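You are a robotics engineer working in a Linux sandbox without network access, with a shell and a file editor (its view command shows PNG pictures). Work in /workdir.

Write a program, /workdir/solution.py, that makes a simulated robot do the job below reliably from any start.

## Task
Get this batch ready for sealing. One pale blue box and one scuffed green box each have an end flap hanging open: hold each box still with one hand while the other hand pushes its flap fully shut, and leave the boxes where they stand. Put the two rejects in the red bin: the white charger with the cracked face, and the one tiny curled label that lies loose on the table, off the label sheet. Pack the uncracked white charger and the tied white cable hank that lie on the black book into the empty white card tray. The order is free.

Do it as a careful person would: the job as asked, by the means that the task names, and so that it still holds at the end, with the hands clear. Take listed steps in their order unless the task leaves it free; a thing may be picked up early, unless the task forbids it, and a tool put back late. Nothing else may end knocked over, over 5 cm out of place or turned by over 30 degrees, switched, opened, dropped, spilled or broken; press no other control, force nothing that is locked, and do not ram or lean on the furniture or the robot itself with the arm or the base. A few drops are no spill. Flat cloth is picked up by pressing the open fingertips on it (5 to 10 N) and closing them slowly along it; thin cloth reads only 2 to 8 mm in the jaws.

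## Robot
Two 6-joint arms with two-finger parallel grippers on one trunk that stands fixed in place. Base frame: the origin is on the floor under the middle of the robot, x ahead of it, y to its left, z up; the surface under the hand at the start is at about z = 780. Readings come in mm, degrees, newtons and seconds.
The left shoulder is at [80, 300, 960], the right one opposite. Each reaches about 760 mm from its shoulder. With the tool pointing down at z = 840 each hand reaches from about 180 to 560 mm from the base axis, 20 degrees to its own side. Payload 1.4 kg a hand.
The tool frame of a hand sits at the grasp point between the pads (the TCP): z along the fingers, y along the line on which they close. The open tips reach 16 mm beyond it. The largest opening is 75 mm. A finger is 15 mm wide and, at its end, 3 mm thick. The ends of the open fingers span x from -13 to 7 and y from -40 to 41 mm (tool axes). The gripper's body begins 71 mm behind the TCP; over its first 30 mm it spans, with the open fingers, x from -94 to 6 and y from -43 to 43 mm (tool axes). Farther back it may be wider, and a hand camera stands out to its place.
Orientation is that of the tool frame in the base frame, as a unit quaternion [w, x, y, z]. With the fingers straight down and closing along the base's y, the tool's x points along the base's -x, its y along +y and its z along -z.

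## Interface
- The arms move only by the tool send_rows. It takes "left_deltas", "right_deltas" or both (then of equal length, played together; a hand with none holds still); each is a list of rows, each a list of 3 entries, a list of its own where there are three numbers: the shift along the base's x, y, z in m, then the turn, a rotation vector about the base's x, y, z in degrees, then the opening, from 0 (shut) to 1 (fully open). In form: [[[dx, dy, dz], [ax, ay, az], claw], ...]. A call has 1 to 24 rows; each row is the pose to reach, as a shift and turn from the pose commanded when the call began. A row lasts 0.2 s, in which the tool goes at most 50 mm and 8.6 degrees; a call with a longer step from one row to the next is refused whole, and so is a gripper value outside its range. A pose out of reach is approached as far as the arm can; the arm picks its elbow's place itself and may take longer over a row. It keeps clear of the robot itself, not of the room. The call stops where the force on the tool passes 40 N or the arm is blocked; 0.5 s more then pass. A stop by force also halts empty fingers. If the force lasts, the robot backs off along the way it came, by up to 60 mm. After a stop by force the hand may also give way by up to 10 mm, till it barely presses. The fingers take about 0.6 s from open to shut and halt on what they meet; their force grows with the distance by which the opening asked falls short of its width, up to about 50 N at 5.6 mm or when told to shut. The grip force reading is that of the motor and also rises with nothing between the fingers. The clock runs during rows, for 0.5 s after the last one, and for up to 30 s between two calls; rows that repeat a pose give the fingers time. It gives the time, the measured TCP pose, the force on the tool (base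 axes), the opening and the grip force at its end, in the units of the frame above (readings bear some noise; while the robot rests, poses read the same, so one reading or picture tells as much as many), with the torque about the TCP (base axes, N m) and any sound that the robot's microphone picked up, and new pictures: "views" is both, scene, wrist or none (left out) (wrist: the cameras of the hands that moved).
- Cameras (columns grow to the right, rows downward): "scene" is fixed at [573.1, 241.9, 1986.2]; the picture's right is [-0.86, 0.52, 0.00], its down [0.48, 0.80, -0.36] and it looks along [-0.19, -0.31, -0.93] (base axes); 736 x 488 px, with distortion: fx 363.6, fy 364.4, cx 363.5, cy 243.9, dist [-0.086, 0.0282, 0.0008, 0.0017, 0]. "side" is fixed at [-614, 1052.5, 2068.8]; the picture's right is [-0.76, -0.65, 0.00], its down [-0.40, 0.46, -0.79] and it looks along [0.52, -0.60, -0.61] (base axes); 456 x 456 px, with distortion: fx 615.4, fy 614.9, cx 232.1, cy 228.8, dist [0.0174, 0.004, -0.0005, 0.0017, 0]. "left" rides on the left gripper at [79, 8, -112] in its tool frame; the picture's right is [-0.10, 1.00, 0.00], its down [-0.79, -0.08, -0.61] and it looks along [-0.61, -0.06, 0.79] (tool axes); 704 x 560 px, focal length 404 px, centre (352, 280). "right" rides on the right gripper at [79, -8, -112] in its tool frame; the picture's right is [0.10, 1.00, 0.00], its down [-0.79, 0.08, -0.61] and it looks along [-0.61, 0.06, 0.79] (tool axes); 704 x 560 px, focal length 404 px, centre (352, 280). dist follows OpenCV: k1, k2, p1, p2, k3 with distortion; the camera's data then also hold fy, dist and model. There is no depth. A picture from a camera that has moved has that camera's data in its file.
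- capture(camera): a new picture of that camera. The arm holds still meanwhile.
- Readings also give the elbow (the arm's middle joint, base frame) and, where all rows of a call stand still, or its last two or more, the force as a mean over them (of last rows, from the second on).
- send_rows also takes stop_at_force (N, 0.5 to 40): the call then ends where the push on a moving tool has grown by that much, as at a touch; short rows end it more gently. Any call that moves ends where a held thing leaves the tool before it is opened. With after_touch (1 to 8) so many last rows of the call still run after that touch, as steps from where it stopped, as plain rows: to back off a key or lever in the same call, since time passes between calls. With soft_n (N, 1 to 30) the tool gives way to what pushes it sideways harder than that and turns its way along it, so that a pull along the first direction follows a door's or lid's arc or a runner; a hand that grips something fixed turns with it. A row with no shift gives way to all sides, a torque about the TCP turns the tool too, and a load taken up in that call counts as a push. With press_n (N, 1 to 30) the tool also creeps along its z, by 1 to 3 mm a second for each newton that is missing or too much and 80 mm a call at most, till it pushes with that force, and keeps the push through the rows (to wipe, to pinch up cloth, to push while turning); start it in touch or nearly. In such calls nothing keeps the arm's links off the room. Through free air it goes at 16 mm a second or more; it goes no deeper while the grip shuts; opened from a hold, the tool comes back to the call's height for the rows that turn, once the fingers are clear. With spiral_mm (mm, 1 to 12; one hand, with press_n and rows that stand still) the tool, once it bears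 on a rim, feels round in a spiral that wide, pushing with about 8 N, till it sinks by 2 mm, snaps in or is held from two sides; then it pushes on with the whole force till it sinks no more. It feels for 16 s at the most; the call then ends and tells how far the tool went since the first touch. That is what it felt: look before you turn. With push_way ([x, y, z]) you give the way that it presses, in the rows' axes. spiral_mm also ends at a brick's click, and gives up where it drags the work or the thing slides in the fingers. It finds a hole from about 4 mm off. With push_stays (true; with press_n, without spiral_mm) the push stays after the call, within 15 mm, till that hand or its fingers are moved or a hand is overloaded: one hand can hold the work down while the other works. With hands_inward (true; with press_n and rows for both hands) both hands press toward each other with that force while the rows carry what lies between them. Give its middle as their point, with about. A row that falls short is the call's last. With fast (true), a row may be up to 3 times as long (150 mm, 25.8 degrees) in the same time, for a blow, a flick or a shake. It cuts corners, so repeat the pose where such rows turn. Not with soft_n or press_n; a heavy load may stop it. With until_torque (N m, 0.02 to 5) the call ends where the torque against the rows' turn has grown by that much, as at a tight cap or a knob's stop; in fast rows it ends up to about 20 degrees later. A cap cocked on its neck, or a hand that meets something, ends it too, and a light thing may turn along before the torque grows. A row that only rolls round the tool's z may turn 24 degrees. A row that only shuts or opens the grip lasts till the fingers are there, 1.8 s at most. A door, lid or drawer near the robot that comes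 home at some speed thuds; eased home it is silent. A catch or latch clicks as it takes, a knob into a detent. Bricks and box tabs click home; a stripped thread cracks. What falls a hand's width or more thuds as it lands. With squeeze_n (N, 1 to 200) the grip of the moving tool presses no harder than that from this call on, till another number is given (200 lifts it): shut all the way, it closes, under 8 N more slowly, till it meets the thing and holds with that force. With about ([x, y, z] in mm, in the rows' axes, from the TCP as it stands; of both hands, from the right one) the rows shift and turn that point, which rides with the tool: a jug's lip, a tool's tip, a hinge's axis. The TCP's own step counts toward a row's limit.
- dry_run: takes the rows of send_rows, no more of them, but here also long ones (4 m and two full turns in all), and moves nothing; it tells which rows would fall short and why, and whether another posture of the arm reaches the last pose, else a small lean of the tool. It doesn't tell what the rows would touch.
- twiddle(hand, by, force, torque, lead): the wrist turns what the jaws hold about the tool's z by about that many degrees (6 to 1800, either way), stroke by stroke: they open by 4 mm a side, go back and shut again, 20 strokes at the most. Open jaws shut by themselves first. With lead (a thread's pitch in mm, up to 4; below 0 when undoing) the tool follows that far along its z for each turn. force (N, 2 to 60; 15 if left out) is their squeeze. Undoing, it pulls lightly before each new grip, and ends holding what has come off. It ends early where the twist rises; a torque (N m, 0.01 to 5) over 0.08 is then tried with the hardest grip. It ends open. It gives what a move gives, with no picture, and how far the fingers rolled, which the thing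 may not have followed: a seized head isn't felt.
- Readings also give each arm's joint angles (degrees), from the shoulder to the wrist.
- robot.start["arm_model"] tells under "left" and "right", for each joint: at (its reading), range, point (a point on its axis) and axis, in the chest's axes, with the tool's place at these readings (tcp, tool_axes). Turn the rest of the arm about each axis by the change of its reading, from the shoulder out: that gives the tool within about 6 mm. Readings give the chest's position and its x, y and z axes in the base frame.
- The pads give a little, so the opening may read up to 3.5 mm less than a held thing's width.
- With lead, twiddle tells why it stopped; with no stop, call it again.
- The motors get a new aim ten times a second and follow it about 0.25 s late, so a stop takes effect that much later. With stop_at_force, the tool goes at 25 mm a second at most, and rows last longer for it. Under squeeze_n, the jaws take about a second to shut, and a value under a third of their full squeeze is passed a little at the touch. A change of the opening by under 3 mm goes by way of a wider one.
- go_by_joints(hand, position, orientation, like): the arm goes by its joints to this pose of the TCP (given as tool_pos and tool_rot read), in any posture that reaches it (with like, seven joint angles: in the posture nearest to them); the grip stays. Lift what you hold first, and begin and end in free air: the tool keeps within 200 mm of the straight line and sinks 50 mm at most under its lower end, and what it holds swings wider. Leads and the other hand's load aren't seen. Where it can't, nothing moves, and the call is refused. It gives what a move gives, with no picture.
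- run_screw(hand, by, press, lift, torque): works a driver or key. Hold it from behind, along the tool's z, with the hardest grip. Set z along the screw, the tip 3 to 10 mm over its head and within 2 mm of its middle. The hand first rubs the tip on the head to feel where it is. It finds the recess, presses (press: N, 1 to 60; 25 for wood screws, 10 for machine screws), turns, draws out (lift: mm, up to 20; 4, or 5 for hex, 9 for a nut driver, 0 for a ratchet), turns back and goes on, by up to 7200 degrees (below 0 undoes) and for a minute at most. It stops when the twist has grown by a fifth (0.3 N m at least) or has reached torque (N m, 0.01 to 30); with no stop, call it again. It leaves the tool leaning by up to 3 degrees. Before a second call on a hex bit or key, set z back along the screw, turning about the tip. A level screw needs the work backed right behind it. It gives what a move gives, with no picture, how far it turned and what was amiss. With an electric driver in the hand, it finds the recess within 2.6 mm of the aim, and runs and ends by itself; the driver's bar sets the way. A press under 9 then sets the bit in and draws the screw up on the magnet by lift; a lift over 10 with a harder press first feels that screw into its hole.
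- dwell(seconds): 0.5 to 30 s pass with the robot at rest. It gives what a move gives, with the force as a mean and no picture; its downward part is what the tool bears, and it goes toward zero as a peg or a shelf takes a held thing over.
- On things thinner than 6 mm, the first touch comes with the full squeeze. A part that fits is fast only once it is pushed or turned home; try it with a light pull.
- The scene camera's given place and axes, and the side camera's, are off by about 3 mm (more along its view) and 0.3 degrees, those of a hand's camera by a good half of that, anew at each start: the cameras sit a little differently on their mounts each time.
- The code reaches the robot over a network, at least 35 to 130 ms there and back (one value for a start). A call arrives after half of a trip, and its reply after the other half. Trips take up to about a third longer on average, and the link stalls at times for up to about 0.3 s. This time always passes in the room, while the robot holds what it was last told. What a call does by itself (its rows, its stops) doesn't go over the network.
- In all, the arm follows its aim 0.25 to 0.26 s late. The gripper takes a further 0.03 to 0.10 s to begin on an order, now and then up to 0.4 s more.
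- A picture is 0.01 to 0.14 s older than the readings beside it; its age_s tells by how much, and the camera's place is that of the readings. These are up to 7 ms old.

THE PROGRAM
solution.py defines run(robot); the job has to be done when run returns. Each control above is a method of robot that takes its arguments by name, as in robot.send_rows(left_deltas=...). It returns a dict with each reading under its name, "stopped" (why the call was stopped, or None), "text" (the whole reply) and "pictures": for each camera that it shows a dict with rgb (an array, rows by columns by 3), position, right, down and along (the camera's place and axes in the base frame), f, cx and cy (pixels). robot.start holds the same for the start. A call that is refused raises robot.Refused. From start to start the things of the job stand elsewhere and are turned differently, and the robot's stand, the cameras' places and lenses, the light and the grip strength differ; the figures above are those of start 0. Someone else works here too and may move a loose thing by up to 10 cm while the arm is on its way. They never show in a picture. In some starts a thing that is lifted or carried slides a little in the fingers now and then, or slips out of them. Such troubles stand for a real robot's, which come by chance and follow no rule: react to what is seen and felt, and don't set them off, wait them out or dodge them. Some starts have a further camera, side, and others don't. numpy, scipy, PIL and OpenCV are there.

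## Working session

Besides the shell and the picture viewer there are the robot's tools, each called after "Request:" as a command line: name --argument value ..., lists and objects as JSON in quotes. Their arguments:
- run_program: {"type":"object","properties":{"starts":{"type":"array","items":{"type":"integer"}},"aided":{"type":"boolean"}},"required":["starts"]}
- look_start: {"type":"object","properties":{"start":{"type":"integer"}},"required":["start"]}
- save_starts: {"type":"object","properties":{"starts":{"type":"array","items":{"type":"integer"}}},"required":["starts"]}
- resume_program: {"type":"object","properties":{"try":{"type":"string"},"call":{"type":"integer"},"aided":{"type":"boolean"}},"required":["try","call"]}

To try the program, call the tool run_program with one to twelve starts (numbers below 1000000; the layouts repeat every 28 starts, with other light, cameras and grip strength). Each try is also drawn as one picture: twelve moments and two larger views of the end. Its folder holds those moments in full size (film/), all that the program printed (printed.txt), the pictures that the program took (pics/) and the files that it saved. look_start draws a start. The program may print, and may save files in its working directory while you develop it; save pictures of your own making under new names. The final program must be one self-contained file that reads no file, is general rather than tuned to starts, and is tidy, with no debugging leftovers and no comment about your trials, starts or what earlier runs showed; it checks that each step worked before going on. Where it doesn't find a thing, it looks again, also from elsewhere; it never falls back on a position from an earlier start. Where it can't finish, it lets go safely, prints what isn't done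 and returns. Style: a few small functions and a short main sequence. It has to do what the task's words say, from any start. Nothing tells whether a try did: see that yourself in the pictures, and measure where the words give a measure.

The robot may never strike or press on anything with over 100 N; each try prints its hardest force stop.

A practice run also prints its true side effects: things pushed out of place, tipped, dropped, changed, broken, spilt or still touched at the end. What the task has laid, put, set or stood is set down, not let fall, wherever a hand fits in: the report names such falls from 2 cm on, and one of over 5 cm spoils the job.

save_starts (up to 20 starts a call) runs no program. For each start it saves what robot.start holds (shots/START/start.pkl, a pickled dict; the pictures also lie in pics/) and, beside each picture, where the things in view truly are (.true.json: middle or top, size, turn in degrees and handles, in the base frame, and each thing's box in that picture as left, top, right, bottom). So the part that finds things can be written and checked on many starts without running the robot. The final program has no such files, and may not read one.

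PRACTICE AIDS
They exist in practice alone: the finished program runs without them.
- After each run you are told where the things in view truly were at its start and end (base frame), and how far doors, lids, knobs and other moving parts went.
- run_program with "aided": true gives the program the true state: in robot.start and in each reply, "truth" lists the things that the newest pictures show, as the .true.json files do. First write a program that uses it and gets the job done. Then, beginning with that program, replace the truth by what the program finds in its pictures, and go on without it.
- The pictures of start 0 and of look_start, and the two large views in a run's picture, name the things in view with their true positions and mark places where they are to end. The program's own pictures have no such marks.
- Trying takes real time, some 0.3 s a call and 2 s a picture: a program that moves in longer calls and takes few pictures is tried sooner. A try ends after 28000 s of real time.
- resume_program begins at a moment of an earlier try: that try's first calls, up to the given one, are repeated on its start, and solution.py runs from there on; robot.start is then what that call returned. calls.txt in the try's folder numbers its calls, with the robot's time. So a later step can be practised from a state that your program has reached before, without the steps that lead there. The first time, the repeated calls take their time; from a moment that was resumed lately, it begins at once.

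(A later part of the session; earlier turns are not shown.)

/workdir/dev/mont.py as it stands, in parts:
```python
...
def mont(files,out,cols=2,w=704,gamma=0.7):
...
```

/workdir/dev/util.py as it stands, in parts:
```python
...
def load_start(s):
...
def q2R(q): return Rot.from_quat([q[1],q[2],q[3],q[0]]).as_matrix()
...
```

```bash
cd /workdir; cat dev/util.py dev/mont.py dev/aid.py dev/e3.py dev/errfit2.py; ls runs/009_start0 runs/009_start0/pics runs/009_start0/film
```

```text
import numpy as np, cv2, pickle, json, os, glob
from scipy.spatial.transform import Rotation as Rot
def load_start(s):
    d=pickle.load(open(f'/workdir/shots/{s}/start.pkl','rb'))
    T=[]
    for c in d['pictures']:
        T+=json.load(open(f'/workdir/shots/{s}/pics/000_{c}.true.json'))['things']
    o=truth(T)
    for k in range(s%28,90,28):
        for f in glob.glob(f'/workdir/shots/{k}/pics/*.true.json'): o={**truth(json.load(open(f))['things']),**o}
    o.setdefault('label',np.r_[o['blue'][:2]+[-90,-140],-90])
    return d,o
KEY={'unsealed speaker box':'blue','scuffed charger box':'green','cracked wall charger':'reject','wall charger':'charger','tied cable hank':'hank','tally book':'book','card tray inside':'tray','reject bin':'bin','curled stray label':'label'}
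def truth(T):
    o={}
    for t in T:
        if t['name'] in KEY:
            c=t.get('centre',t.get('top')); o[KEY[t['name']]]=np.array([c[0],c[1],t['yaw']])
    return o
STARTS=[s for s in range(400) if os.path.exists(f'/workdir/shots/{s}/start.pkl')]
def proj(p,P):
    d=np.asarray(P,float)-p['position']; z=d@p['along']
    x=(d@p['right'])/z; y=(d@p['down'])/z
    if 'dist' in p:
        k1,k2,p1,p2,k3=p['dist']; r=x*x+y*y; g=1+r*(k1+r*(k2+r*k3))
        x,y=x*g+2*p1*x*y+p2*(r+2*x*x),y*g+p1*(r+2*y*y)+2*p2*x*y
    return np.stack([p['cx']+p['f']*x,p['cy']+p.get('fy',p['f'])*y],-1),z
def ortho(p,z,x0,x1,y0,y1,res):
    X,Y=np.meshgrid(np.arange(x1,x0,-res),np.arange(y1,y0,-res),indexing='ij')
    uv,_=proj(p,np.stack([X,Y,np.full_like(X,z,float)],-1))
    return cv2.remap(p['rgb'],uv[...,0].astype(np.float32)-.5,uv[...,1].astype(np.float32)-.5,cv2.INTER_CUBIC)
def q2R(q): return Rot.from_quat([q[1],q[2],q[3],q[0]]).as_matrix()
def load_run(d):
    return pickle.load(open(f'/workdir/runs/{d}/log.pkl','rb'))
import sys,cv2,numpy as np,os
def mont(files,out,cols=2,w=704,gamma=0.7):
    ims=[]
    for f in files:
        im=cv2.imread(f) if isinstance(f,str) else f
        h=int(w*560/704)
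        sc=min(w/im.shape[1],h/im.shape[0])
        im=cv2.resize(im,None,fx=sc,fy=sc,interpolation=cv2.INTER_AREA if sc<1 else cv2.INTER_CUBIC)
        im=(255*(im/255.)**gamma).astype(np.uint8)
        c=np.zeros((h,w,3),np.uint8); c[:im.shape[0],:im.shape[1]]=im[:h,:w]
        if isinstance(f,str): cv2.putText(c,os.path.basename(f)[:-4],(5,18),0,0.55,(0,255,255),1)
        ims.append(c)
    while len(ims)%cols: ims.append(np.zeros_like(ims[0]))
    cv2.imwrite(out,np.vstack([np.hstack(ims[i:i+cols]) for i in range(0,len(ims),cols)]))
if __name__=='__main__':
    cols=int(sys.argv[1]); w=int(sys.argv[2])
    mont(sys.argv[3:],'/workdir/m.png',cols,w)
import numpy as np, cv2, pickle, time
from scipy.spatial.transform import Rotation as Rot

UP = np.array([0., 0., 1.])
SIDE = {'left': 1, 'right': -1}
DOWN = np.diag([-1., 1., -1.])
WRIST = np.array([-44.2, 0., -166.1])
def rot(axis, deg):
    return Rot.from_euler(axis, deg, degrees=True).as_matrix()
def wrap(a, period=360.):
    return (a + period / 2) % period - period / 2
def facing(heading, tilt=0.):
    return rot('z', heading) @ rot('y', -tilt) @ DOWN
def arm_coords(hand, p, R):
    w = p + R @ WRIST - [60, 300 * SIDE[hand], 960]
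    az = np.degrees(np.arctan2(w[1], w[0]))
    pitch, lean, roll = Rot.from_matrix(rot('z', -az) @ R @ DOWN).as_euler('YXZ', degrees=True)
    return np.array([az, np.hypot(w[0], w[1]), w[2], -pitch, lean, roll])
def arm_pose(hand, c):
    az, r, z, pitch, lean, roll = c
    R = rot('z', az) @ rot('YXZ', [-pitch, lean, roll]) @ DOWN
    return rot('z', az) @ [r, 0, z] + [60, 300 * SIDE[hand], 960] - R @ WRIST, R
def joints(c):
    az, r, z, pitch, lean, roll = c
    x, z = r - 20 - 74 * np.sin(np.radians(pitch)), z + 74 * np.cos(np.radians(pitch))
    d = np.hypot(x, z)
    bend = np.arccos(np.clip((d * d - 264 ** 2 - 252.2 ** 2) / (2 * 264 * 252.2), -1, 1))
    sh = np.degrees(np.arctan2(x, z) - np.arctan2(252.2 * np.sin(bend), 264 + 252.2 * np.cos(bend)))
    el = np.degrees(bend) + 13.76
    return d, sh, el, 180 - pitch - sh - el
def reachable(hand, p, R):
    c = arm_coords(hand, p, R)
    d, sh, el, wr = joints(c)
    return d < 510 and el < 165 and abs(wr) < 85 and abs(c[4]) < 80 and abs(c[5]) < 113
def log(*a):
    print(*a, file=open('log.txt', 'a'))
class Bot:
    def __init__(s, robot):
        s.r = robot; s.last = robot.start; s.claw = {'left': 1., 'right': 1.}; s.log = []; s.truth = {}
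        s.note(robot.start, 'start')
    def note(s, rep, tag=''):
        if 'left_tool_pos' in rep: s.last = rep
        for t in rep.get('truth', []):
            if t['name'] != 'card tray' and 'centre' in t or t['name'] == 'card tray inside': s.truth[t['name']] = t
        s.log.append((tag, {**{k: v for k, v in s.last.items() if k not in ('pictures','truth')}, **rep}))
        return rep
    def T(s, k):
        t = s.truth[{'blue':'unsealed speaker box','green':'scuffed charger box','reject':'cracked wall charger','charger':'wall charger','hank':'tied cable hank','book':'tally book','tray':'card tray inside','bin':'reject bin','label':'curled stray label'}[k]]
        c = t.get('centre', t.get('top'))
        return np.array(c, float), t['yaw']
    def pose(s, h):
        w, x, y, z = s.last[h + '_tool_rot']
        return np.array(s.last[h + '_tool_pos']), Rot.from_quat([x, y, z, w]).as_matrix()
    def play(s, h, poses, **kw):
        p0, R0 = s.pose(h)
        for i in range(0, len(poses), 24):
            rows = [[list((p - p0) / 1000), list(Rot.from_matrix(R @ R0.T).as_rotvec(degrees=True)), s.claw[h]] for p, R in poses[i:i + 24]]
            rep = s.note(s.r.send_rows(**{h + '_deltas': rows}, **kw), ('rows', h, rows, kw))
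            p0, R0 = poses[min(i + 23, len(poses) - 1)]
            if rep['stopped']: break
        p1, R1 = s.pose(h)
        extra = [l for l in rep['text'].split('\n') if not l.startswith(('left_', 'right_', 'chest', 'clock', 'left joints', 'right joints', 'truth'))]
        log('%5.1f' % rep['clock'], h, poses[-1][0].round(1), 'err', (p1 - poses[-1][0]).round(1), Rot.from_matrix(R1 @ poses[-1][1].T).as_rotvec(degrees=True).round(1), 'F', rep[h + '_ft_force'], 'w', rep[h + '_width'], rep[h + '_grasp_force'], [e[:200] for e in extra] or '')
        return rep
    def line(s, h, p=None, R=None, claw=None, step=30, hold=1, **kw):
        p0, R0 = s.pose(h)
        p = p0 if p is None else np.array(p, float); R = R0 if R is None else R
        w = Rot.from_matrix(R @ R0.T).as_rotvec()
        if claw is not None: s.claw[h] = claw
        n = int(max(1, np.ceil(np.linalg.norm(p - p0) / step), np.ceil(np.degrees(np.linalg.norm(w)) / 7)))
        return s.play(h, [(p0 + (p - p0) * min(k / n, 1), Rot.from_rotvec(w * min(k / n, 1)).as_matrix() @ R0) for k in range(1, n + 1 + hold)], **kw)
    def swing(s, h, p, R, claw=None, **kw):
        if claw is not None: s.claw[h] = claw
        a, b = arm_coords(h, *s.pose(h)), arm_coords(h, np.array(p, float), R)
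        for n in range(1, 200):
            P = [arm_pose(h, a + (b - a) * k / n) for k in range(n + 1)]
            if all(np.linalg.norm(q[0] - r[0]) < 40 and np.degrees(Rot.from_matrix(q[1] @ r[1].T).magnitude()) < 8 for q, r in zip(P, P[1:])): break
        return s.play(h, P[1:] + P[-1:], **kw)
    def settle(s, h, p, R, tol=1.5, n=6, **kw):
        for i in range(n):
            if np.linalg.norm(s.pose(h)[0] - p) < tol: break
            s.line(h, p, R, hold=0)
    def cap(s, c): return s.note(s.r.capture(camera=c), 'cap')['pictures'][c]
    def park(s, h):
        s.swing(h, *arm_pose(h, [80 * SIDE[h], 270, 190, 10, 0, 0]))
    def save(s): pickle.dump(s.log, open('log.pkl', 'wb'))
def proj(p,P):
    d=np.asarray(P,float)-p['position']; z=d@p['along']
    x=(d@p['right'])/z; y=(d@p['down'])/z
    if 'dist' in p:
        k1,k2,p1,p2,k3=p['dist']; r=x*x+y*y; g=1+r*(k1+r*(k2+r*k3))
        x,y=x*g+2*p1*x*y+p2*(r+2*x*x),y*g+p1*(r+2*y*y)+2*p2*x*y
    return np.stack([p['cx']+p['f']*x,p['cy']+p.get('fy',p['f'])*y],-1),z
SZ={'blue':(83,133,780,841),'green':(117,151,780,817),'book':(155,210,780,793),'tray':(109,122,780,807)}
def cuboid_edges(a,b,z0,z1):
    E=[]; lo=np.array([-a/2,-b/2,z0]); hi=np.array([a/2,b/2,z1]); I=np.eye(3)
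    for k in range(3):
        i,j=(k+1)%3,(k+2)%3
        for si in(-1,1):
            for sj in(-1,1):
                A=lo.copy(); A[i]=hi[i] if si>0 else lo[i]; A[j]=hi[j] if sj>0 else lo[j]
                B=A.copy(); B[k]=hi[k]
                E.append((A,B,si*I[i],sj*I[j]))
    return E
def hand_parts(w):
    P=[]
    for s in(-1,1):
        P.append([[x,s*(w/2+t),z] for z,xs,T in((17,(-2,8),4),(-25,(-40,6),13),(-55,(-95,5),26)) for x in xs for t in(0,T)])
    P.append([[x,y,z] for x in(-95,6) for y in(-w/2-26,w/2+26) for z in(-52,-68)])
    P.append([[x,y,z] for x in(-95,7) for y in(-46,46) for z in(-60,-100)])
    return [np.array(p,float) for p in P]
def hand_mask(p,T,R,w):
    m=np.zeros(p['rgb'].shape[:2],np.uint8)
    for P in hand_parts(w):
        cv2.fillConvexPoly(m,cv2.convexHull(proj(p,P@R.T+T)[0].astype(np.int32)),1)
    return cv2.dilate(m,np.ones((17,17),np.uint8))
def feats(rgb):
    L=np.log(rgb.astype(np.float32)+15)
    return np.stack([L.mean(-1),2*(L[...,2]-(L[...,0]+L[...,1])/2),2*(L[...,0]-L[...,1])],-1)
def moved(p,x,T):
    Q=Rot.from_rotvec(x[:3],degrees=True).as_matrix()
    return {**p,'position':Q@(p['position']-T)+T+x[3:6],**{k:Q@p[k] for k in('right','down','along')}}
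def hidden(C,P,pose,size):
    a,b,z0,z1=size; Rz=rot('z',pose[2]); o=np.array([pose[0],pose[1],0])
    c=(C-o)@Rz; d=(P-o)@Rz-c
    t0=(np.array([-a/2,-b/2,z0])-c)/d; t1=(np.array([a/2,b/2,z1])-c)/d
    n=np.minimum(t0,t1).max(-1); f=np.maximum(t0,t1).min(-1)
    return (n<f)&(n<0.98)&(f>0)
OCC={'reject':(50,72,780,808),'charger':(50,72,793,821),'hank':(28,90,793,810),'bin':(150,235,780,905)}
def chunks(p,Tr,mask):
    out=[]
    for k,size in SZ.items():
        if k not in Tr: continue
        Rz=rot('z',Tr[k][2]); o=np.array([*Tr[k][:2],0])
        for A,B,n1,n2 in cuboid_edges(*size):
            if k=='book' and (n1[0]<0 or n2[0]<0): continue
            if k=='green' and (n1[1]<0 or n2[1]<0) and not (n1[2]>0 or n2[2]>0): continue
            A,B=Rz@A+o,Rz@B+o; v=p['position']-A
            if max(v@Rz@n1,v@Rz@n2)<0: continue
            n=max(1,int(np.linalg.norm(B-A)/18))
            for i in range(n):
                t=(i+np.linspace(.1,.9,7))/n
                out.append((k,A+t[:,None]*(B-A)))
    P=np.array([c[1] for c in out]); K=np.array([c[0] for c in out])
    uv,z=proj(p,P); H,W=mask.shape
    ok=((z>30)&(uv[...,0]>3)&(uv[...,0]<W-3)&(uv[...,1]>3)&(uv[...,1]<H-3)).all(1)
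    for k,size in {**SZ,**OCC}.items():
        if k in Tr: ok&=~(hidden(p['position'],P,Tr[k],size).any(1)&(K!=k))
    return P[ok],K[ok]
def sample(F,uv):
    s=uv.shape[:-1]; u=(uv.reshape(-1,2)-.5).astype(np.float32)
    n=len(u); pad=(-n)%1000; u=np.vstack([u,np.zeros((pad,2),np.float32)]).reshape(-1,1000,2)
    return cv2.remap(F,u,None,cv2.INTER_LINEAR,borderMode=cv2.BORDER_REPLICATE).reshape(n+pad,-1)[:n].reshape(*s,-1)
def normals(uv):
    t=uv[...,-1,:]-uv[...,0,:]; t/=np.linalg.norm(t,axis=-1,keepdims=True)
    return np.stack([-t[...,1],t[...,0]],-1)
def register(p,T,R,w,Tr,draw=None):
    F=feats(p['rgb']); mask=hand_mask(p,T,R,w); M=mask.astype(np.float32)
    P,K=chunks(p,Tr,mask)
    if len(P)<8: return None
    Fb=cv2.GaussianBlur(F,(0,0),2.5)
    best=(-1,None)
    g=np.arange(-8,8.1,.8)
    S=np.stack(np.meshgrid(g,g),-1).reshape(-1,2)*7
    for roll in np.arange(-8,8.1,1.5):
        q=moved(p,np.r_[p['along']*roll,0,0,0],p['position'])
        for s in S/7:
            pass
        for a in g:
            qs=[moved(q,np.r_[p['right']*a+p['down']*b,0,0,0],T) for b in g]
            uv=np.array([proj(qq,P[:,::3])[0] for qq in qs]); n=normals(uv)[...,None,:]
            d=np.linalg.norm((sample(Fb,uv+3*n)-sample(Fb,uv-3*n)).mean(2),axis=-1)
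            ok=sample(M,uv)[...,0].max(2)<.1
            sc=(np.where(ok,d/(d+.25),.2)).sum(1); i=sc.argmax()
            if sc[i]>best[0]: best=(sc[i],qs[i])
    q=best[1]
    Q=np.array([q[k] for k in('right','down','along')]).T@np.array([p[k] for k in('right','down','along')])
    x=np.r_[Rot.from_matrix(Q).as_rotvec(degrees=True),q['position']-(Q@(p['position']-T)+T)]
    Fs=cv2.GaussianBlur(F,(0,0),.8)
    for rng in (14,10,7,5,3,3):
        q=moved(p,x,T); P,K=chunks(q,Tr,mask); uv=proj(q,P)[0]; n=normals(uv)
        ok=sample(M,uv)[...,0].max(1)<.1; P,K,uv,n=P[ok],K[ok],uv[ok],n[ok]
        if len(P)<8: return None
        s=np.arange(-rng-1,rng+1.1,.5)
        pr=sample(Fs,uv[:,None]+s[None,:,None,None]*n[:,None,None,:]).mean(2)
        G=np.linalg.norm(pr[:,4:]-pr[:,:-4],axis=-1); s=s[2:-2]
        i=(G*np.exp(-.5*(s/rng)**2)).argmax(1); off=s[i]; gs=G[np.arange(len(i)),i]
        tgt=(uv[:,3]*n).sum(1)+off
        wt=gs**2/(gs**2+.12**2)
        for it in range(3):
            f=lambda x:(proj(moved(p,x,T),P[:,3])[0]*n).sum(1)-tgt
            r=f(x); J=np.array([(f(x+e*1e-2)-r)/1e-2 for e in np.eye(6)]).T
            W=wt/(1+(r/(rng/4))**2)
            pri=np.diag([1/5**2]*3+[1/12**2]*3)
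            H=J.T@(J*W[:,None])+pri
            x=x-np.linalg.solve(H,J.T@(W*r)+pri@x)
    r=f(x)
    im=p['rgb'][...,::-1].copy(); im[mask>0]//=2
    for u,rr in zip(proj(moved(p,x,T),P)[0],r): cv2.line(im,tuple(u[0].astype(int)),tuple(u[-1].astype(int)),(0,255,255) if abs(rr)<1.2 else (0,0,255),1)
    return x,np.sqrt(np.diag(np.linalg.inv(H))),np.mean(abs(r)<1.2),len(r),im

def truths(b):
    o={}
    for k in ('blue','green','reject','charger','hank','book','tray','bin','label'):
        try: c,y=b.T(k); o[k]=np.r_[c[:2],y]
        except KeyError: pass
    return o
def calib(b,h):
    p=b.cap(h); T,R=b.pose(h)
    o=register(p,T,R,b.last[h+'_width'],truths(b))
    if o is None or o[1][3:].max()>2.5: return
    log('calib',h,o[0].round(1),o[1].round(1),o[2],o[3])
    b.E[h]=o[0]
def rd(b,h,p,R):
    x=b.E[h]; return np.array(p,float)-x[3:],Rot.from_rotvec(-x[:3],degrees=True).as_matrix()@R
def tr(b,h):
    return (b.pose(h)[0]+b.E[h][3:]).round(1)
TIP=np.array([3,0,16.])
def run(robot):
    b=Bot(robot); b.E={'left':np.zeros(6),'right':np.zeros(6)}
    def st(box,flap): log('    ',b.truth[box]['centre'],b.truth[box]['yaw'],b.truth[box]['tilt'],b.truth[flap]['now'],'tips',[(tr(b,h)+b.pose(h)[1]@TIP).round(1) for h in SIDE],b.last['left_ft_force'])
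    def tip(h,p,R): return rd(b,h,np.array(p)-R@TIP,R)
    for h in SIDE: b.line(h,b.pose(h)[0]+[0,0,50],claw=0)
    c,_=b.T('blue'); N=('unsealed speaker box','flap of the unsealed speaker box')
    RL=facing(-45,30); H=np.array([c[0]+40,c[1]+5,841])
    b.swing('left',*tip('left',H+[-30,30,70],RL)); calib(b,'left')
    RR=facing(10,45); hinge=np.array([c[0]-66.5,c[1]-5,780])
    b.swing('right',*tip('right',hinge+[-75,0,100],RR)); calib(b,'right')
    b.line('right',*tip('right',hinge+[-70,0,30],RR)); calib(b,'right')
    b.line('left',*tip('left',H+[0,0,20],RL)); b.cap('scene'); st(*N)
    b.line('left',*tip('left',H+[0,0,-15],RL),step=4,stop_at_force=6); st(*N)
    b.note(robot.dwell(seconds=1)); st(*N)
    for x,z in ((-50,32),(-35,38),(-20,45),(-12,48),(-8,48),(-5,48),(-3,48),(-1,48),(1,48),(2,48)):
        b.line('right',*tip('right',hinge+[x,0,z],RR),step=4); st(*N)
    b.cap('right');b.cap('left')
    b.line('right',*tip('right',hinge+[-50,0,50],RR),step=10); st(*N); b.cap('right')
    b.line('left',*tip('left',H+[-20,20,70],RL)); st(*N)
    b.line('right',*tip('right',hinge+[-60,-40,100],RR)); b.cap('right')
    c,_=b.T('green'); N=('scuffed charger box','flap of the scuffed charger box')
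    RL=facing(-45,10); H=np.array([c[0],c[1]+40,817])
    b.swing('left',*tip('left',H+[-20,20,70],RL)); calib(b,'left')
    RR=facing(80,42); hinge=np.array([c[0],c[1]-75.5,780])
    b.swing('right',*tip('right',hinge+[0,-60,80],RR)); calib(b,'right')
    b.line('right',*tip('right',hinge+[0,-50,25],RR)); calib(b,'right')
    b.line('left',*tip('left',H+[0,0,20],RL)); b.cap('scene'); st(*N)
    b.line('left',*tip('left',H+[0,0,-15],RL),step=4,stop_at_force=6); st(*N)
    for x,z in ((-35,15),(-20,12),(-12,10),(-8,9),(-5,9),(-3,9),(-1,9),(1,9),(2,9)):
        b.line('right',*tip('right',hinge+[0,x,z],RR),step=4); st(*N)
    b.cap('right')
    b.line('right',*tip('right',hinge+[0,-50,30],RR),step=10); st(*N); b.cap('right')
    b.line('left',*tip('left',H+[-20,20,70],RL)); st(*N); b.cap('scene')
    b.save()
import sys; sys.path.insert(0,'/workdir/dev')
from util import *
from kin import *
np.set_printoptions(precision=1,suppress=True,linewidth=200)
res=pickle.load(open('/workdir/dev/errs.pkl','rb'))
def axes(h,T,R):
    c=arm_coords(h,T,R); d,sh,el,wr=joints(c); Rz=rot('z',c[0]); B=np.array([60,300*SIDE[h],960.])
    S=B+Rz@[20,0,0]; E=S+Rz@[264*np.sin(np.radians(sh)),0,264*np.cos(np.radians(sh))]
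    W=T+R@WRIST; A=Rz@rot('y',-c[3]); J5=W+A@[0,0,74]; y=Rz[:,1]
    return [(B,UP),(S,y),(E,y),(J5,y),(W,A[:,0]),(W,R[:,2])]
def basis(h,T,R,kind):
    ax=axes(h,T,R); cols=[]
    J=[np.r_[a,np.radians(1)*np.cross(a,T-p)] for p,a in ax]
    if 'j' in kind: cols+=J
    if 't' in kind: cols+=[np.r_[0,0,0,R[:,i]] for i in range(3)]
    if 'T' in kind: cols+=[np.r_[R[:,i],0,0,0] for i in range(2)]
    if 'b' in kind: cols+=[np.r_[0,0,0,e] for e in np.eye(3)]
    if 'B' in kind: cols+=[np.r_[e,np.radians(1)*np.cross(e,T-ax[0][0])] for e in np.eye(3)[:2]]
    if 'g' in kind:
        G=T+R@[-44,0,-110]
        cols+=[j*np.cross(G-p,-UP)@a/400 for j,(p,a) in list(zip(J,ax))[1:5]]
    return np.array(cols).T

def predict(s,h,T,R,kind='jtbB'):
    D=[r for r in res if r[:2]==(s,h) and r[6][3:].max()<1.7]
    w=np.array([3,3,3,1,1,1.])
    A=np.vstack([basis(r[1],r[2],r[3],kind)*w[:,None] for r in D]); y=np.concatenate([r[5]*w for r in D]); W=np.ones(len(y))
    for i in range(5):
        x=np.linalg.solve(A.T@(A*W[:,None])+np.eye(A.shape[1])*.1,A.T@(W*y)); e=(y-A@x); W=1/(1+(e/2)**2)
    return basis(h,T,R,kind)@x
runs/009_start0:
calls.txt
film
film.png
log.pkl
log.txt
pics
printed.txt
solution.py

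runs/009_start0/film:
00_0s.png
01_6s.png
02_12s.png
03_18s.png
04_23s.png
05_35s.png
06_41s.png
07_51s.png
08_56s.png
09_62s.png
10_67s.png
11_67s.png

runs/009_start0/pics:
000_left.json
000_left.png
000_right.json
000_right.png
000_scene.json
000_scene.png
000_side.json
000_side.png
005_left.json
005_left.png
007_right.json
007_right.png
009_right.json
009_right.png
012_scene.json
012_scene.png
028_right.json
028_right.png
029_left.json
029_left.png
031_right.json
031_right.png
035_right.json
035_right.png
037_left.json
037_left.png
040_right.json
040_right.png
042_right.json
042_right.png
044_scene.json
044_scene.png
058_right.json
058_right.png
060_right.json
060_right.png
063_scene.json
063_scene.png
```

```bash
cd /workdir/dev; P=../runs/009_start0/pics; python3 mont.py 3 600 $P/007_right.png $P/009_right.png $P/028_right.png $P/031_right.png $P/040_right.png $P/042_right.png $P/058_right.png $P/060_right.png $P/029_left.png; cat ../runs/009_start0/log.txt | cut -c1-260 | tail -45
```

```text
 26.5 right [ 385.7 -116.7  842. ] err [-0.4 -0.6 -0.7] [-0.3  0.3 -0.1] F [-3.5, -0.3, 1.3] w 0.0 35.6 
     [482.0, -109.0, 811.0] -90.0 0 13.3 tips [array([ 506.5, -102.6,  849.8]), array([ 399.5, -114.8,  827. ])] [-0.9, 1.9, 0.0]
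 27.5 right [ 387.7 -116.7  842. ] err [ 0.  -0.2  0.2] [ 0.4  0.1 -0.1] F [-2.5, 0.0, 0.7] w 0.0 35.5 
     [482.0, -109.0, 811.0] -90.0 0 10.8 tips [array([ 506.5, -102.6,  849.8]), array([ 402. , -114.3,  827.9])] [-1.1, 1.5, 0.1]
 28.6 right [ 389.7 -116.7  842. ] err [-0.5  0.3 -0. ] [0.2 0.2 0. ] F [-3.8, -3.2, 1.2] w 0.0 35.3 
     [484.0, -108.0, 811.0] -90.0 0 10.8 tips [array([ 506.5, -102.6,  849.8]), array([ 403.4, -113.8,  827.7])] [-0.6, 0.8, 0.2]
 29.7 right [ 390.7 -116.7  842. ] err [-0.9  0.1  0.1] [-0.   0.2  0.3] F [-3.9, -2.8, 2.4] w 0.0 35.3 
     [484.0, -108.0, 811.0] -90.0 0 10.8 tips [array([ 506.5, -102.6,  849.9]), array([ 404. , -114. ,  827.8])] [-1.2, 0.9, 0.2]
 31.9 right [ 338.7 -116.7  844. ] err [ 3.4 -0.3 -2.3] [-0.5  0.  -0. ] F [3.6, 0.8, -1.3] w 0.0 34.8 
     [484.0, -108.0, 811.0] -90.0 0 10.8 tips [array([ 506.5, -102.7,  849.9]), array([ 356.4, -114.6,  827.4])] [-1.3, 1.4, 1.2]
 33.5 left [488.8 -80.1 923.8] err [ -2.9   2.  -16.7] [ 1.1  1.3 -0.1] F [-1.7, 2.6, -3.0] w 0.0 37.9 
     [484.0, -108.0, 811.0] -90.0 0 10.8 tips [array([486.8, -82.2, 894.1]), array([ 356.4, -114.6,  827.3])] [-1.7, 2.6, -3.0]
 34.9 right [ 328.7 -156.7  894. ] err [2.3 2.4 2. ] [ 0.2 -0.8 -0.3] F [1.5, 1.9, -0.8] w 0.0 34.8 
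 37.3 left [302.8 121.  900.7] err [ 0.4 -1.4  9.1] [-0.1 -0.3  0.4] F [1.9, -2.8, -1.4] w 0.0 37.3 
calib left [-1.9 -0.2 -0.6 -2.8 -5.9  4.7] [0.2 0.2 0.1 0.4 0.5 0.6] 0.7948717948717948 78
 40.7 right [312.8 -83.9 874.5] err [-2.2 -0.8  2. ] [-0.1 -0.1 -0. ] F [-3.2, -0.4, 0.3] w 0.0 35.1 
calib right [-1.9  1.6  1.2  1.  -5.3 -5.6] [0.1 0.1 0.1 0.5 0.5 0.3] 0.896551724137931 87
 42.6 right [317.6 -68.6 824.5] err [ 3.1 -0.9  3.2] [0.9 0.1 0.4] F [-1.1, -2.6, 2.4] w 0.0 35.2 
calib right [-1.3  7.2 -1.5 -7.1  0.1  2.3] [0.1 0.2 0.4 0.8 0.8 0.4] 0.5689655172413793 58
 44.5 left [322.9 105.8 848.6] err [ 1.3 -0.3  8.3] [-0.8 -1.2  0. ] F [-0.7, -0.6, 1.4] w 0.0 37.4 
     [320.0, 60.0, 799.0] 0.0 0 47.6 tips [array([321.6, 100. , 845.3]), array([315.5, -60.5, 816.5])] [-0.7, -0.6, 1.4]
 47.3 left [322.9 105.8 813.6] err [ 0.2 -0.1 18. ] [-0.  -0.1 -0.1] F [-0.6, 0.6, 0.9] w 0.0 37.0 ["stopped in row 10 (left hand): the force on the tool changed by as much as was asked; the commanded pose now lies on the row's line, as far along as the tool g
     [320.0, 60.0, 799.0] 0.0 0 48.0 tips [array([320.2, 100.5, 820. ]), array([315.7, -60.8, 816.6])] [-0.6, 0.6, 0.9]
 49.5 right [325.6 -58.9 806.6] err [1.4 0.3 2.7] [ 0.3  0.  -0.5] F [0.3, 0.1, -0.6] w 0.0 35.1 
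     [320.0, 60.0, 799.0] 0.0 0 48.0 tips [array([320.3, 100.7, 820.2]), array([322.9, -49.7, 798.2])] [-2.7, 2.6, 0.4]
 51.2 right [325.6 -43.9 803.6] err [-2.  -9.8  1.4] [-1.1  0.6 -1. ] F [-4.4, -10.3, 11.2] w 0.0 35.3 
     [320.0, 60.0, 799.0] 0.0 0 48.0 tips [array([320.4, 100.6, 820.3]), array([319.5, -45.2, 793.7])] [-2.6, 1.7, 0.6]
 53.0 right [325.6 -35.9 801.6] err [ -1.8 -15.9   2.3] [-2.2  1.8 -2.3] F [-9.3, -19.2, 25.0] w 0.0 35.3 
     [320.0, 60.0, 799.0] 0.0 0 48.0 tips [array([320.3, 100.5, 820.3]), array([319.6, -43.6, 792.4])] [-2.0, 0.8, -0.3]
 54.2 right [325.6 -31.9 800.6] err [ -0.5 -22.7   5.5] [-3.   1.7 -3. ] F [-0.5, -1.8, 3.2] w 0.0 0.0 ['stops so far: 1, the hardest at 41 N', 'stopped in row 3 (right hand): the force on the tool passed its limit at 41 N (the readings are from after the stop
     [320.0, 60.0, 799.0] 0.0 0 48.0 tips [array([320.3, 100.3, 820.3]), array([321. , -46.7, 794.5])] [0.4, 0.3, 0.2]
 56.4 right [325.6 -28.9 800.6] err [ -0.2 -21.1   3.9] [-2.4  1.5 -3. ] F [-8.2, -16.6, 21.3] w 0.3 0.7 ['stops so far: 1, the hardest at 41 N']
     [320.0, 60.0, 799.0] 0.0 0 48.0 tips [array([320.3, 100.3, 820.3]), array([321.4, -41.9, 792.9])] [0.5, -0.6, 0.0]
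 57.9 right [325.6 -26.9 800.6] err [ -0.8 -26.5   4.9] [-3.5  1.9 -3.7] F [1.5, -0.4, 2.1] w 0.0 0.0 ['stops so far: 2, the hardest at 43 N', 'stopped in row 5 (right hand): the force on the tool passed its limit at 43 N (the readings are from after the stop)
     [320.0, 60.0, 799.0] 0.0 0 48.0 tips [array([320. ,  99.7, 820.3]), array([320.7, -45.6, 793.8])] [-1.1, 0.3, 0.3]
 60.3 right [325.6 -24.9 800.6] err [  1.1 -21.5   3.9] [-2.8  1.3 -3.4] F [-8.6, -18.8, 21.2] w 0.0 0.0 ['stops so far: 2, the hardest at 43 N']
     [320.0, 60.0, 799.0] 0.0 0 48.0 tips [array([320.2, 100.1, 820.3]), array([322.8, -38.4, 792.9])] [-0.1, -1.0, -0.3]
 61.7 right [325.6 -22.9 800.6] err [  1.1 -26.1   5.5] [-3.5  1.5 -3.9] F [-0.7, -2.5, 2.2] w 0.0 0.1 ['stops so far: 3, the hardest at 43 N', 'stopped in row 4 (right hand): the force on the tool passed its limit at 42 N (the readings are from after the stop
     [320.0, 60.0, 799.0] 0.0 0 48.0 tips [array([320.2, 100. , 820.3]), array([322.8, -41.2, 794.4])] [0.0, 0.4, -0.5]
 63.9 right [325.6 -21.9 800.6] err [  2.7 -20.9   4.1] [-2.9  0.8 -3.3] F [-6.1, -15.2, 21.5] w 0.0 0.4 ['stops so far: 3, the hardest at 43 N']
     [320.0, 61.0, 799.0] 0.0 0 47.4 tips [array([320.2,  99.9, 820.3]), array([324.4, -34.8, 793.1])] [0.2, 0.4, -0.3]
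 65.6 right [325.6 -73.9 821.6] err [-4.  24.2 -8.5] [ 3.2 -0.5  3.4] F [1.1, 1.9, -2.8] w 0.0 0.1 ['stops so far: 3, the hardest at 43 N']
     [317.0, 65.0, 799.0] -2.0 0 47.6 tips [array([320.1,  99.9, 820.3]), array([317. , -40. , 802.5])] [-0.1, 0.0, 0.1]
 67.2 left [302.9 125.8 898.6] err [-0.6 -0.2 -5.8] [0.5 0.5 0.1] F [-1.8, 0.0, -2.3] w 0.0 37.7 ['stops so far: 3, the hardest at 43 N']
     [317.0, 65.0, 799.0] -2.0 0 47.6 tips [array([299.2, 120.5, 881.2]), array([317. , -40. , 802.6])] [-1.8, 0.0, -2.3]
```

View /workdir/m.png

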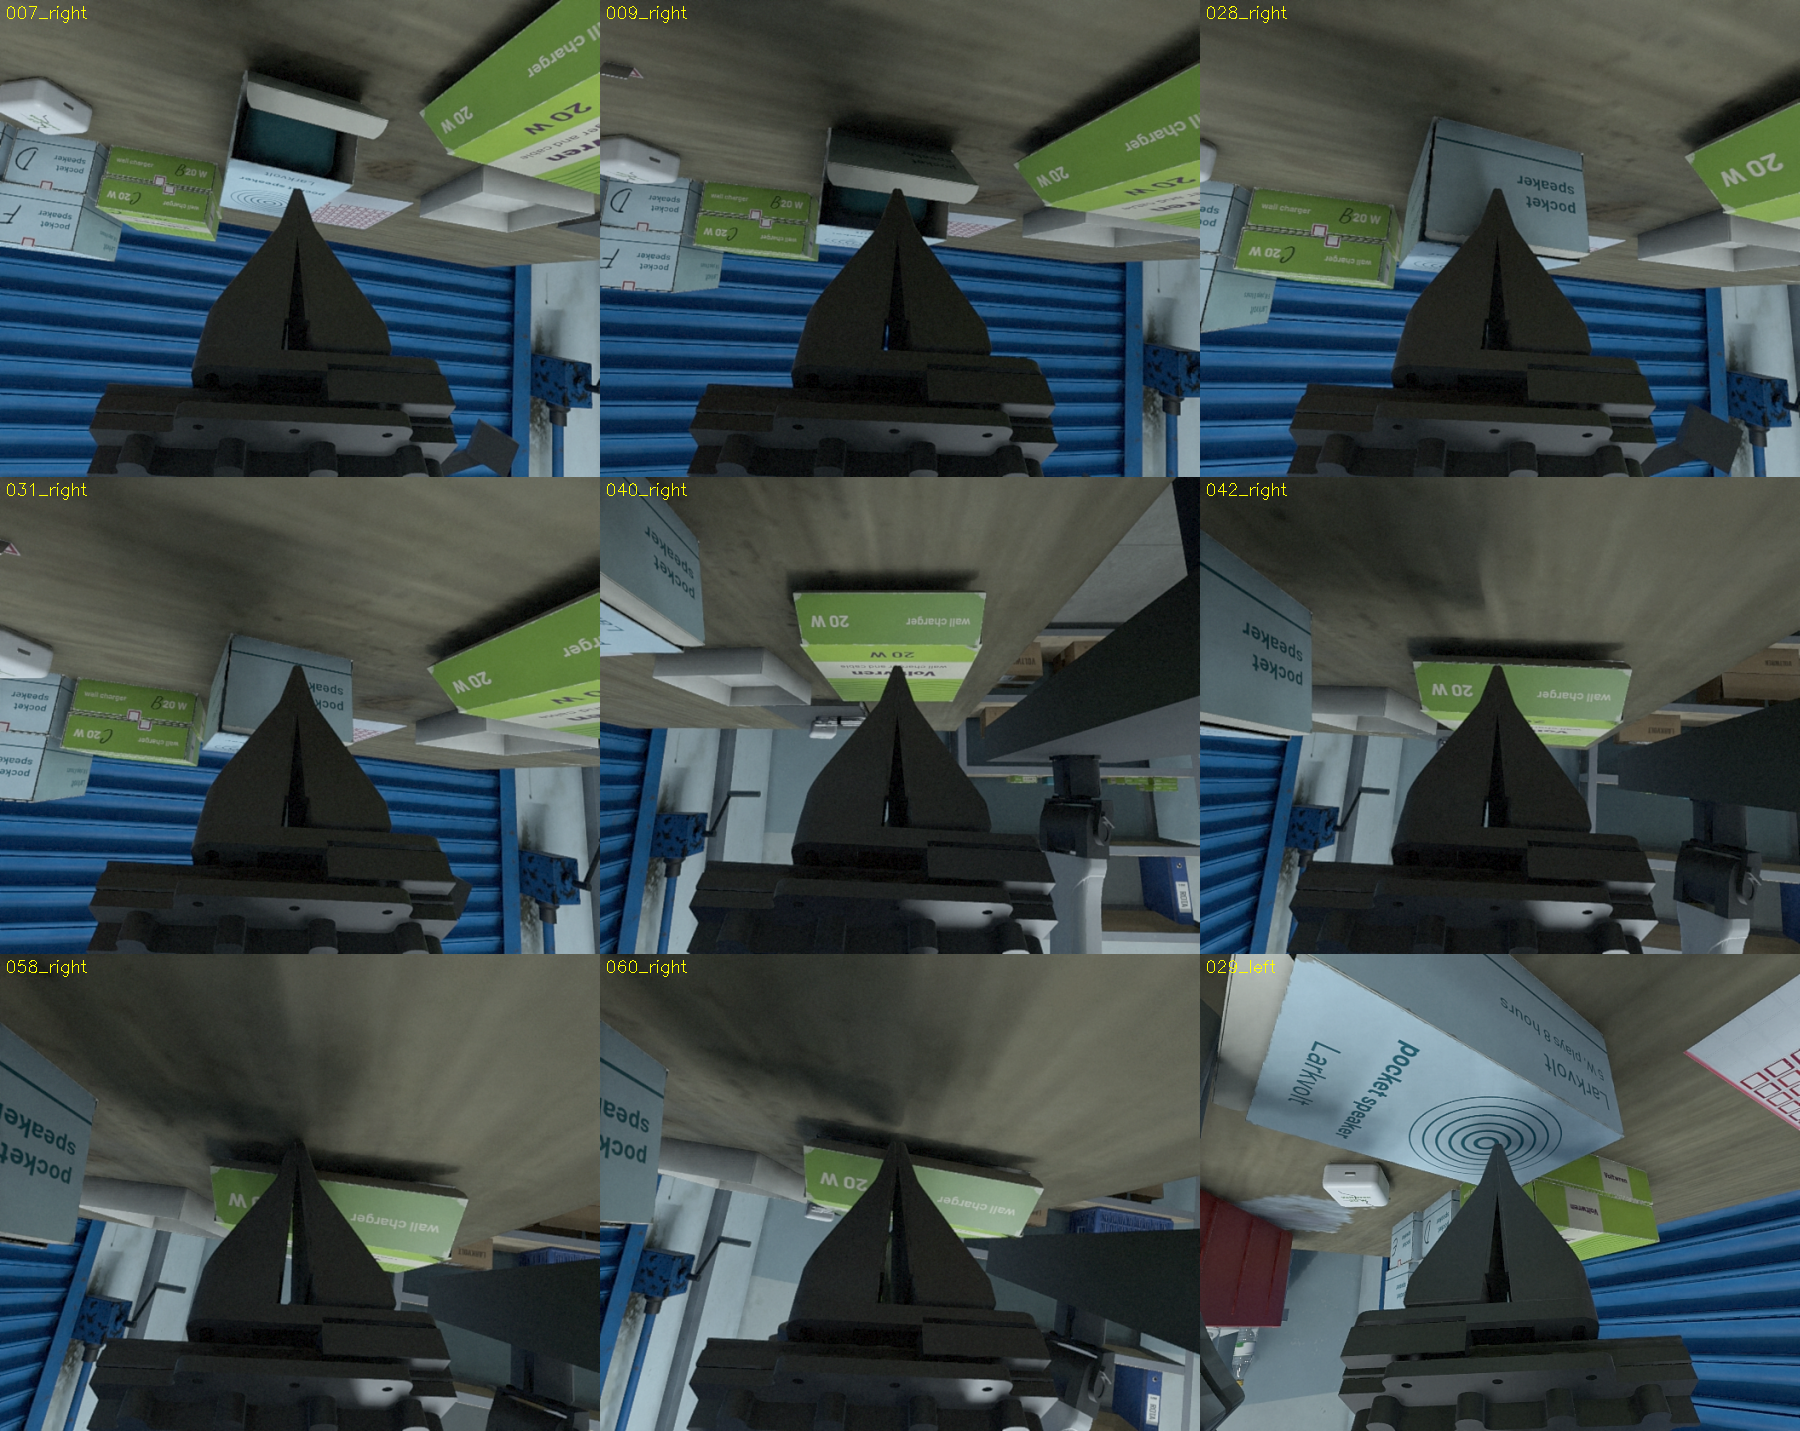

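```bash
cd /workdir/dev; cat > t1.py <<'E'
from util import *
from mont import mont
np.set_printoptions(precision=2,suppress=True,linewidth=200)
ims=[]
for s in (0,1,2,3,4,5):
    d,T=load_start(s)
    for h in ('left','right'):
        p=d['pictures'][h]; R=q2R(d[h+'_tool_rot']); t=np.array(d[h+'_tool_pos'])
        if s<6: print(s,h,(p['position']-t)@R,p['along']@R,p['right']@R,p['f'],p['cx'],p['cy'],p['rgb'].shape,'dist' in p,d[h+'_width'])
        if s<2: ims.append(p['rgb'][...,::-1].copy())
d,T=load_start(0)
ims+=[d['pictures']['side']['rgb'][...,::-1].copy(),d['pictures']['scene']['rgb'][...,::-1].copy()]
mont(ims,'/workdir/m.png',3,640,0.55)
for t in json.load(open('/workdir/shots/0/pics/000_scene.true.json'))['things']: print({k:v for k,v in t.items() if k!='box'})
E
python3 t1.py | cut -c1-230
```

```text
0 left [  79.52    7.57 -112.3 ] [-0.61 -0.06  0.79] [-0.1  1.  -0. ] 403.7 352.0 280.0 (560, 704, 3) False 75.0
0 right [  78.61   -7.71 -112.34] [-0.61  0.06  0.79] [ 0.1  1.  -0. ] 403.7 352.0 280.0 (560, 704, 3) False 75.0
1 left [  78.38    7.92 -112.16] [-0.61 -0.06  0.79] [-0.1  1.  -0. ] 403.7 352.0 280.0 (560, 704, 3) False 75.1
1 right [  79.6    -8.07 -112.25] [-0.61  0.06  0.79] [ 0.1  1.  -0. ] 403.7 352.0 280.0 (560, 704, 3) False 75.1
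2 left [  79.31    7.26 -112.6 ] [-0.61 -0.06  0.79] [-0.1  1.  -0. ] 403.7 352.0 280.0 (560, 704, 3) False 74.9
2 right [  78.66   -7.26 -112.36] [-0.61  0.06  0.79] [ 0.1  1.  -0. ] 403.7 352.0 280.0 (560, 704, 3) False 74.9
3 left [  79.58    7.08 -112.34] [-0.61 -0.06  0.79] [-0.1  1.  -0. ] 403.7 352.0 280.0 (560, 704, 3) False 75.0
3 right [  78.34   -7.22 -112.3 ] [-0.61  0.06  0.79] [0.1 1.  0. ] 403.7 352.0 280.0 (560, 704, 3) False 75.0
4 left [  79.52    8.26 -112.56] [-0.61 -0.06  0.79] [-0.1  1.  -0. ] 403.7 352.0 280.0 (560, 704, 3) False 75.0
4 right [  78.29   -7.65 -112.22] [-0.61  0.06  0.79] [ 0.09  1.   -0.  ] 403.7 352.0 280.0 (560, 704, 3) False 75.0
5 left [  78.67    8.51 -112.4 ] [-0.61 -0.06  0.79] [-0.1  1.  -0. ] 403.7 352.0 280.0 (560, 704, 3) False 75.1
5 right [  79.04   -8.44 -112.21] [-0.61  0.06  0.79] [ 0.1  1.  -0. ] 403.7 352.0 280.0 (560, 704, 3) False 75.1
{'name': 'unsealed speaker box', 'centre': [470.0, -110.0, 811.0], 'size': [83.0, 133.0, 61.0], 'yaw': -90.0, 'tilt': 0, 'foot_top_z': [780.0, 841.0]}
{'name': 'flap of the unsealed speaker box', 'centre': [379.0, -110.0, 801.0], 'handles': [[358.0, -110.0, 816.0]], 'moves': 'turns', 'axis': [0.0, -1.0, 0.0], 'pivot': [404.0, -110.0, 780.0], 'now': 51.4, 'shut_open': [0.0, 70.0]
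{'name': 'scuffed charger box', 'centre': [320.0, 60.0, 799.0], 'size': [117.0, 151.0, 37.0], 'yaw': 0.0, 'tilt': 0, 'foot_top_z': [780.0, 817.0]}
{'name': 'flap of the scuffed charger box', 'centre': [320.0, -28.0, 802.0], 'handles': [[320.0, -39.0, 794.0]], 'moves': 'turns', 'axis': [-1.0, 0.0, 0.0], 'pivot': [320.0, -15.0, 815.0], 'now': 47.6, 'shut_open': [0.0, 70.0]}
{'name': 'cracked wall charger', 'centre': [515.0, -309.0, 793.0], 'size': [46.0, 70.0, 26.0], 'yaw': 35.0, 'tilt': 0, 'foot_top_z': [780.0, 806.0]}
{'name': 'curled stray label', 'centre': [380.0, -250.0, 780.0], 'size': [12.0, 9.0, 0.0], 'yaw': -90.0, 'tilt': 0, 'foot_top_z': [780.0, 780.0]}
{'name': 'wall charger', 'centre': [469.0, 406.0, 806.0], 'size': [46.0, 70.0, 26.0], 'yaw': 160.0, 'tilt': 0, 'foot_top_z': [793.0, 819.0]}
{'name': 'card tray inside', 'top': [490.0, 137.0, 782.0], 'size': [104.0, 118.0], 'yaw': -175.0}
{'name': 'tied cable hank', 'centre': [422.0, 338.0, 801.0], 'size': [26.0, 88.0, 16.0], 'yaw': -87.0, 'tilt': 0, 'foot_top_z': [793.0, 809.0]}
{'name': 'curled stray label end', 'centre': [374.0, -250.0, 784.0], 'moves': 'turns', 'axis': [0.0, -1.0, 0.0], 'pivot': [376.0, -250.0, 780.0], 'now': -64.0, 'shut_open': [0.0, 90.0]}
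{'name': 'tally book', 'centre': [450.0, 370.0, 786.0], 'size': [155.0, 210.0, 13.0], 'yaw': 0.0, 'tilt': 0, 'foot_top_z': [780.0, 793.0]}
{'name': 'rear flap of the scuffed charger box', 'centre': [320.0, 134.0, 796.0], 'handles': [[320.0, 136.0, 783.0]], 'moves': 'turns', 'axis': [1.0, 0.0, 0.0], 'pivot': [320.0, 135.0, 815.0], 'now': 0.0, 'shut_open': [0.0, 70.0]}
{'name': 'flap of the sealed speaker box marked f', 'centre': [608.0, -331.0, 874.0], 'handles': [[607.0, -331.0, 900.0]], 'moves': 'turns', 'axis': [0.08, -1.0, 0.0], 'pivot': [607.0, -331.0, 842.0], 'now': -0.0, 'shut_open': [0.
{'name': 'reject bin', 'centre': [381.0, -509.0, 842.0], 'size': [150.0, 235.0, 125.0], 'yaw': 39.0, 'tilt': 0, 'foot_top_z': [780.0, 905.0], 'handles': [[452.0, -598.0, 845.0]]}
{'name': 'card tray', 'centre': [490.0, 137.0, 793.0], 'size': [109.0, 122.0, 27.0], 'yaw': -175.0, 'tilt': 0, 'foot_top_z': [780.0, 807.0]}
{'name': 'pocket speaker', 'centre': [476.0, -110.0, 805.0], 'size': [68.0, 108.0, 46.0], 'yaw': -90.0, 'tilt': 0, 'foot_top_z': [782.0, 828.0]}
```

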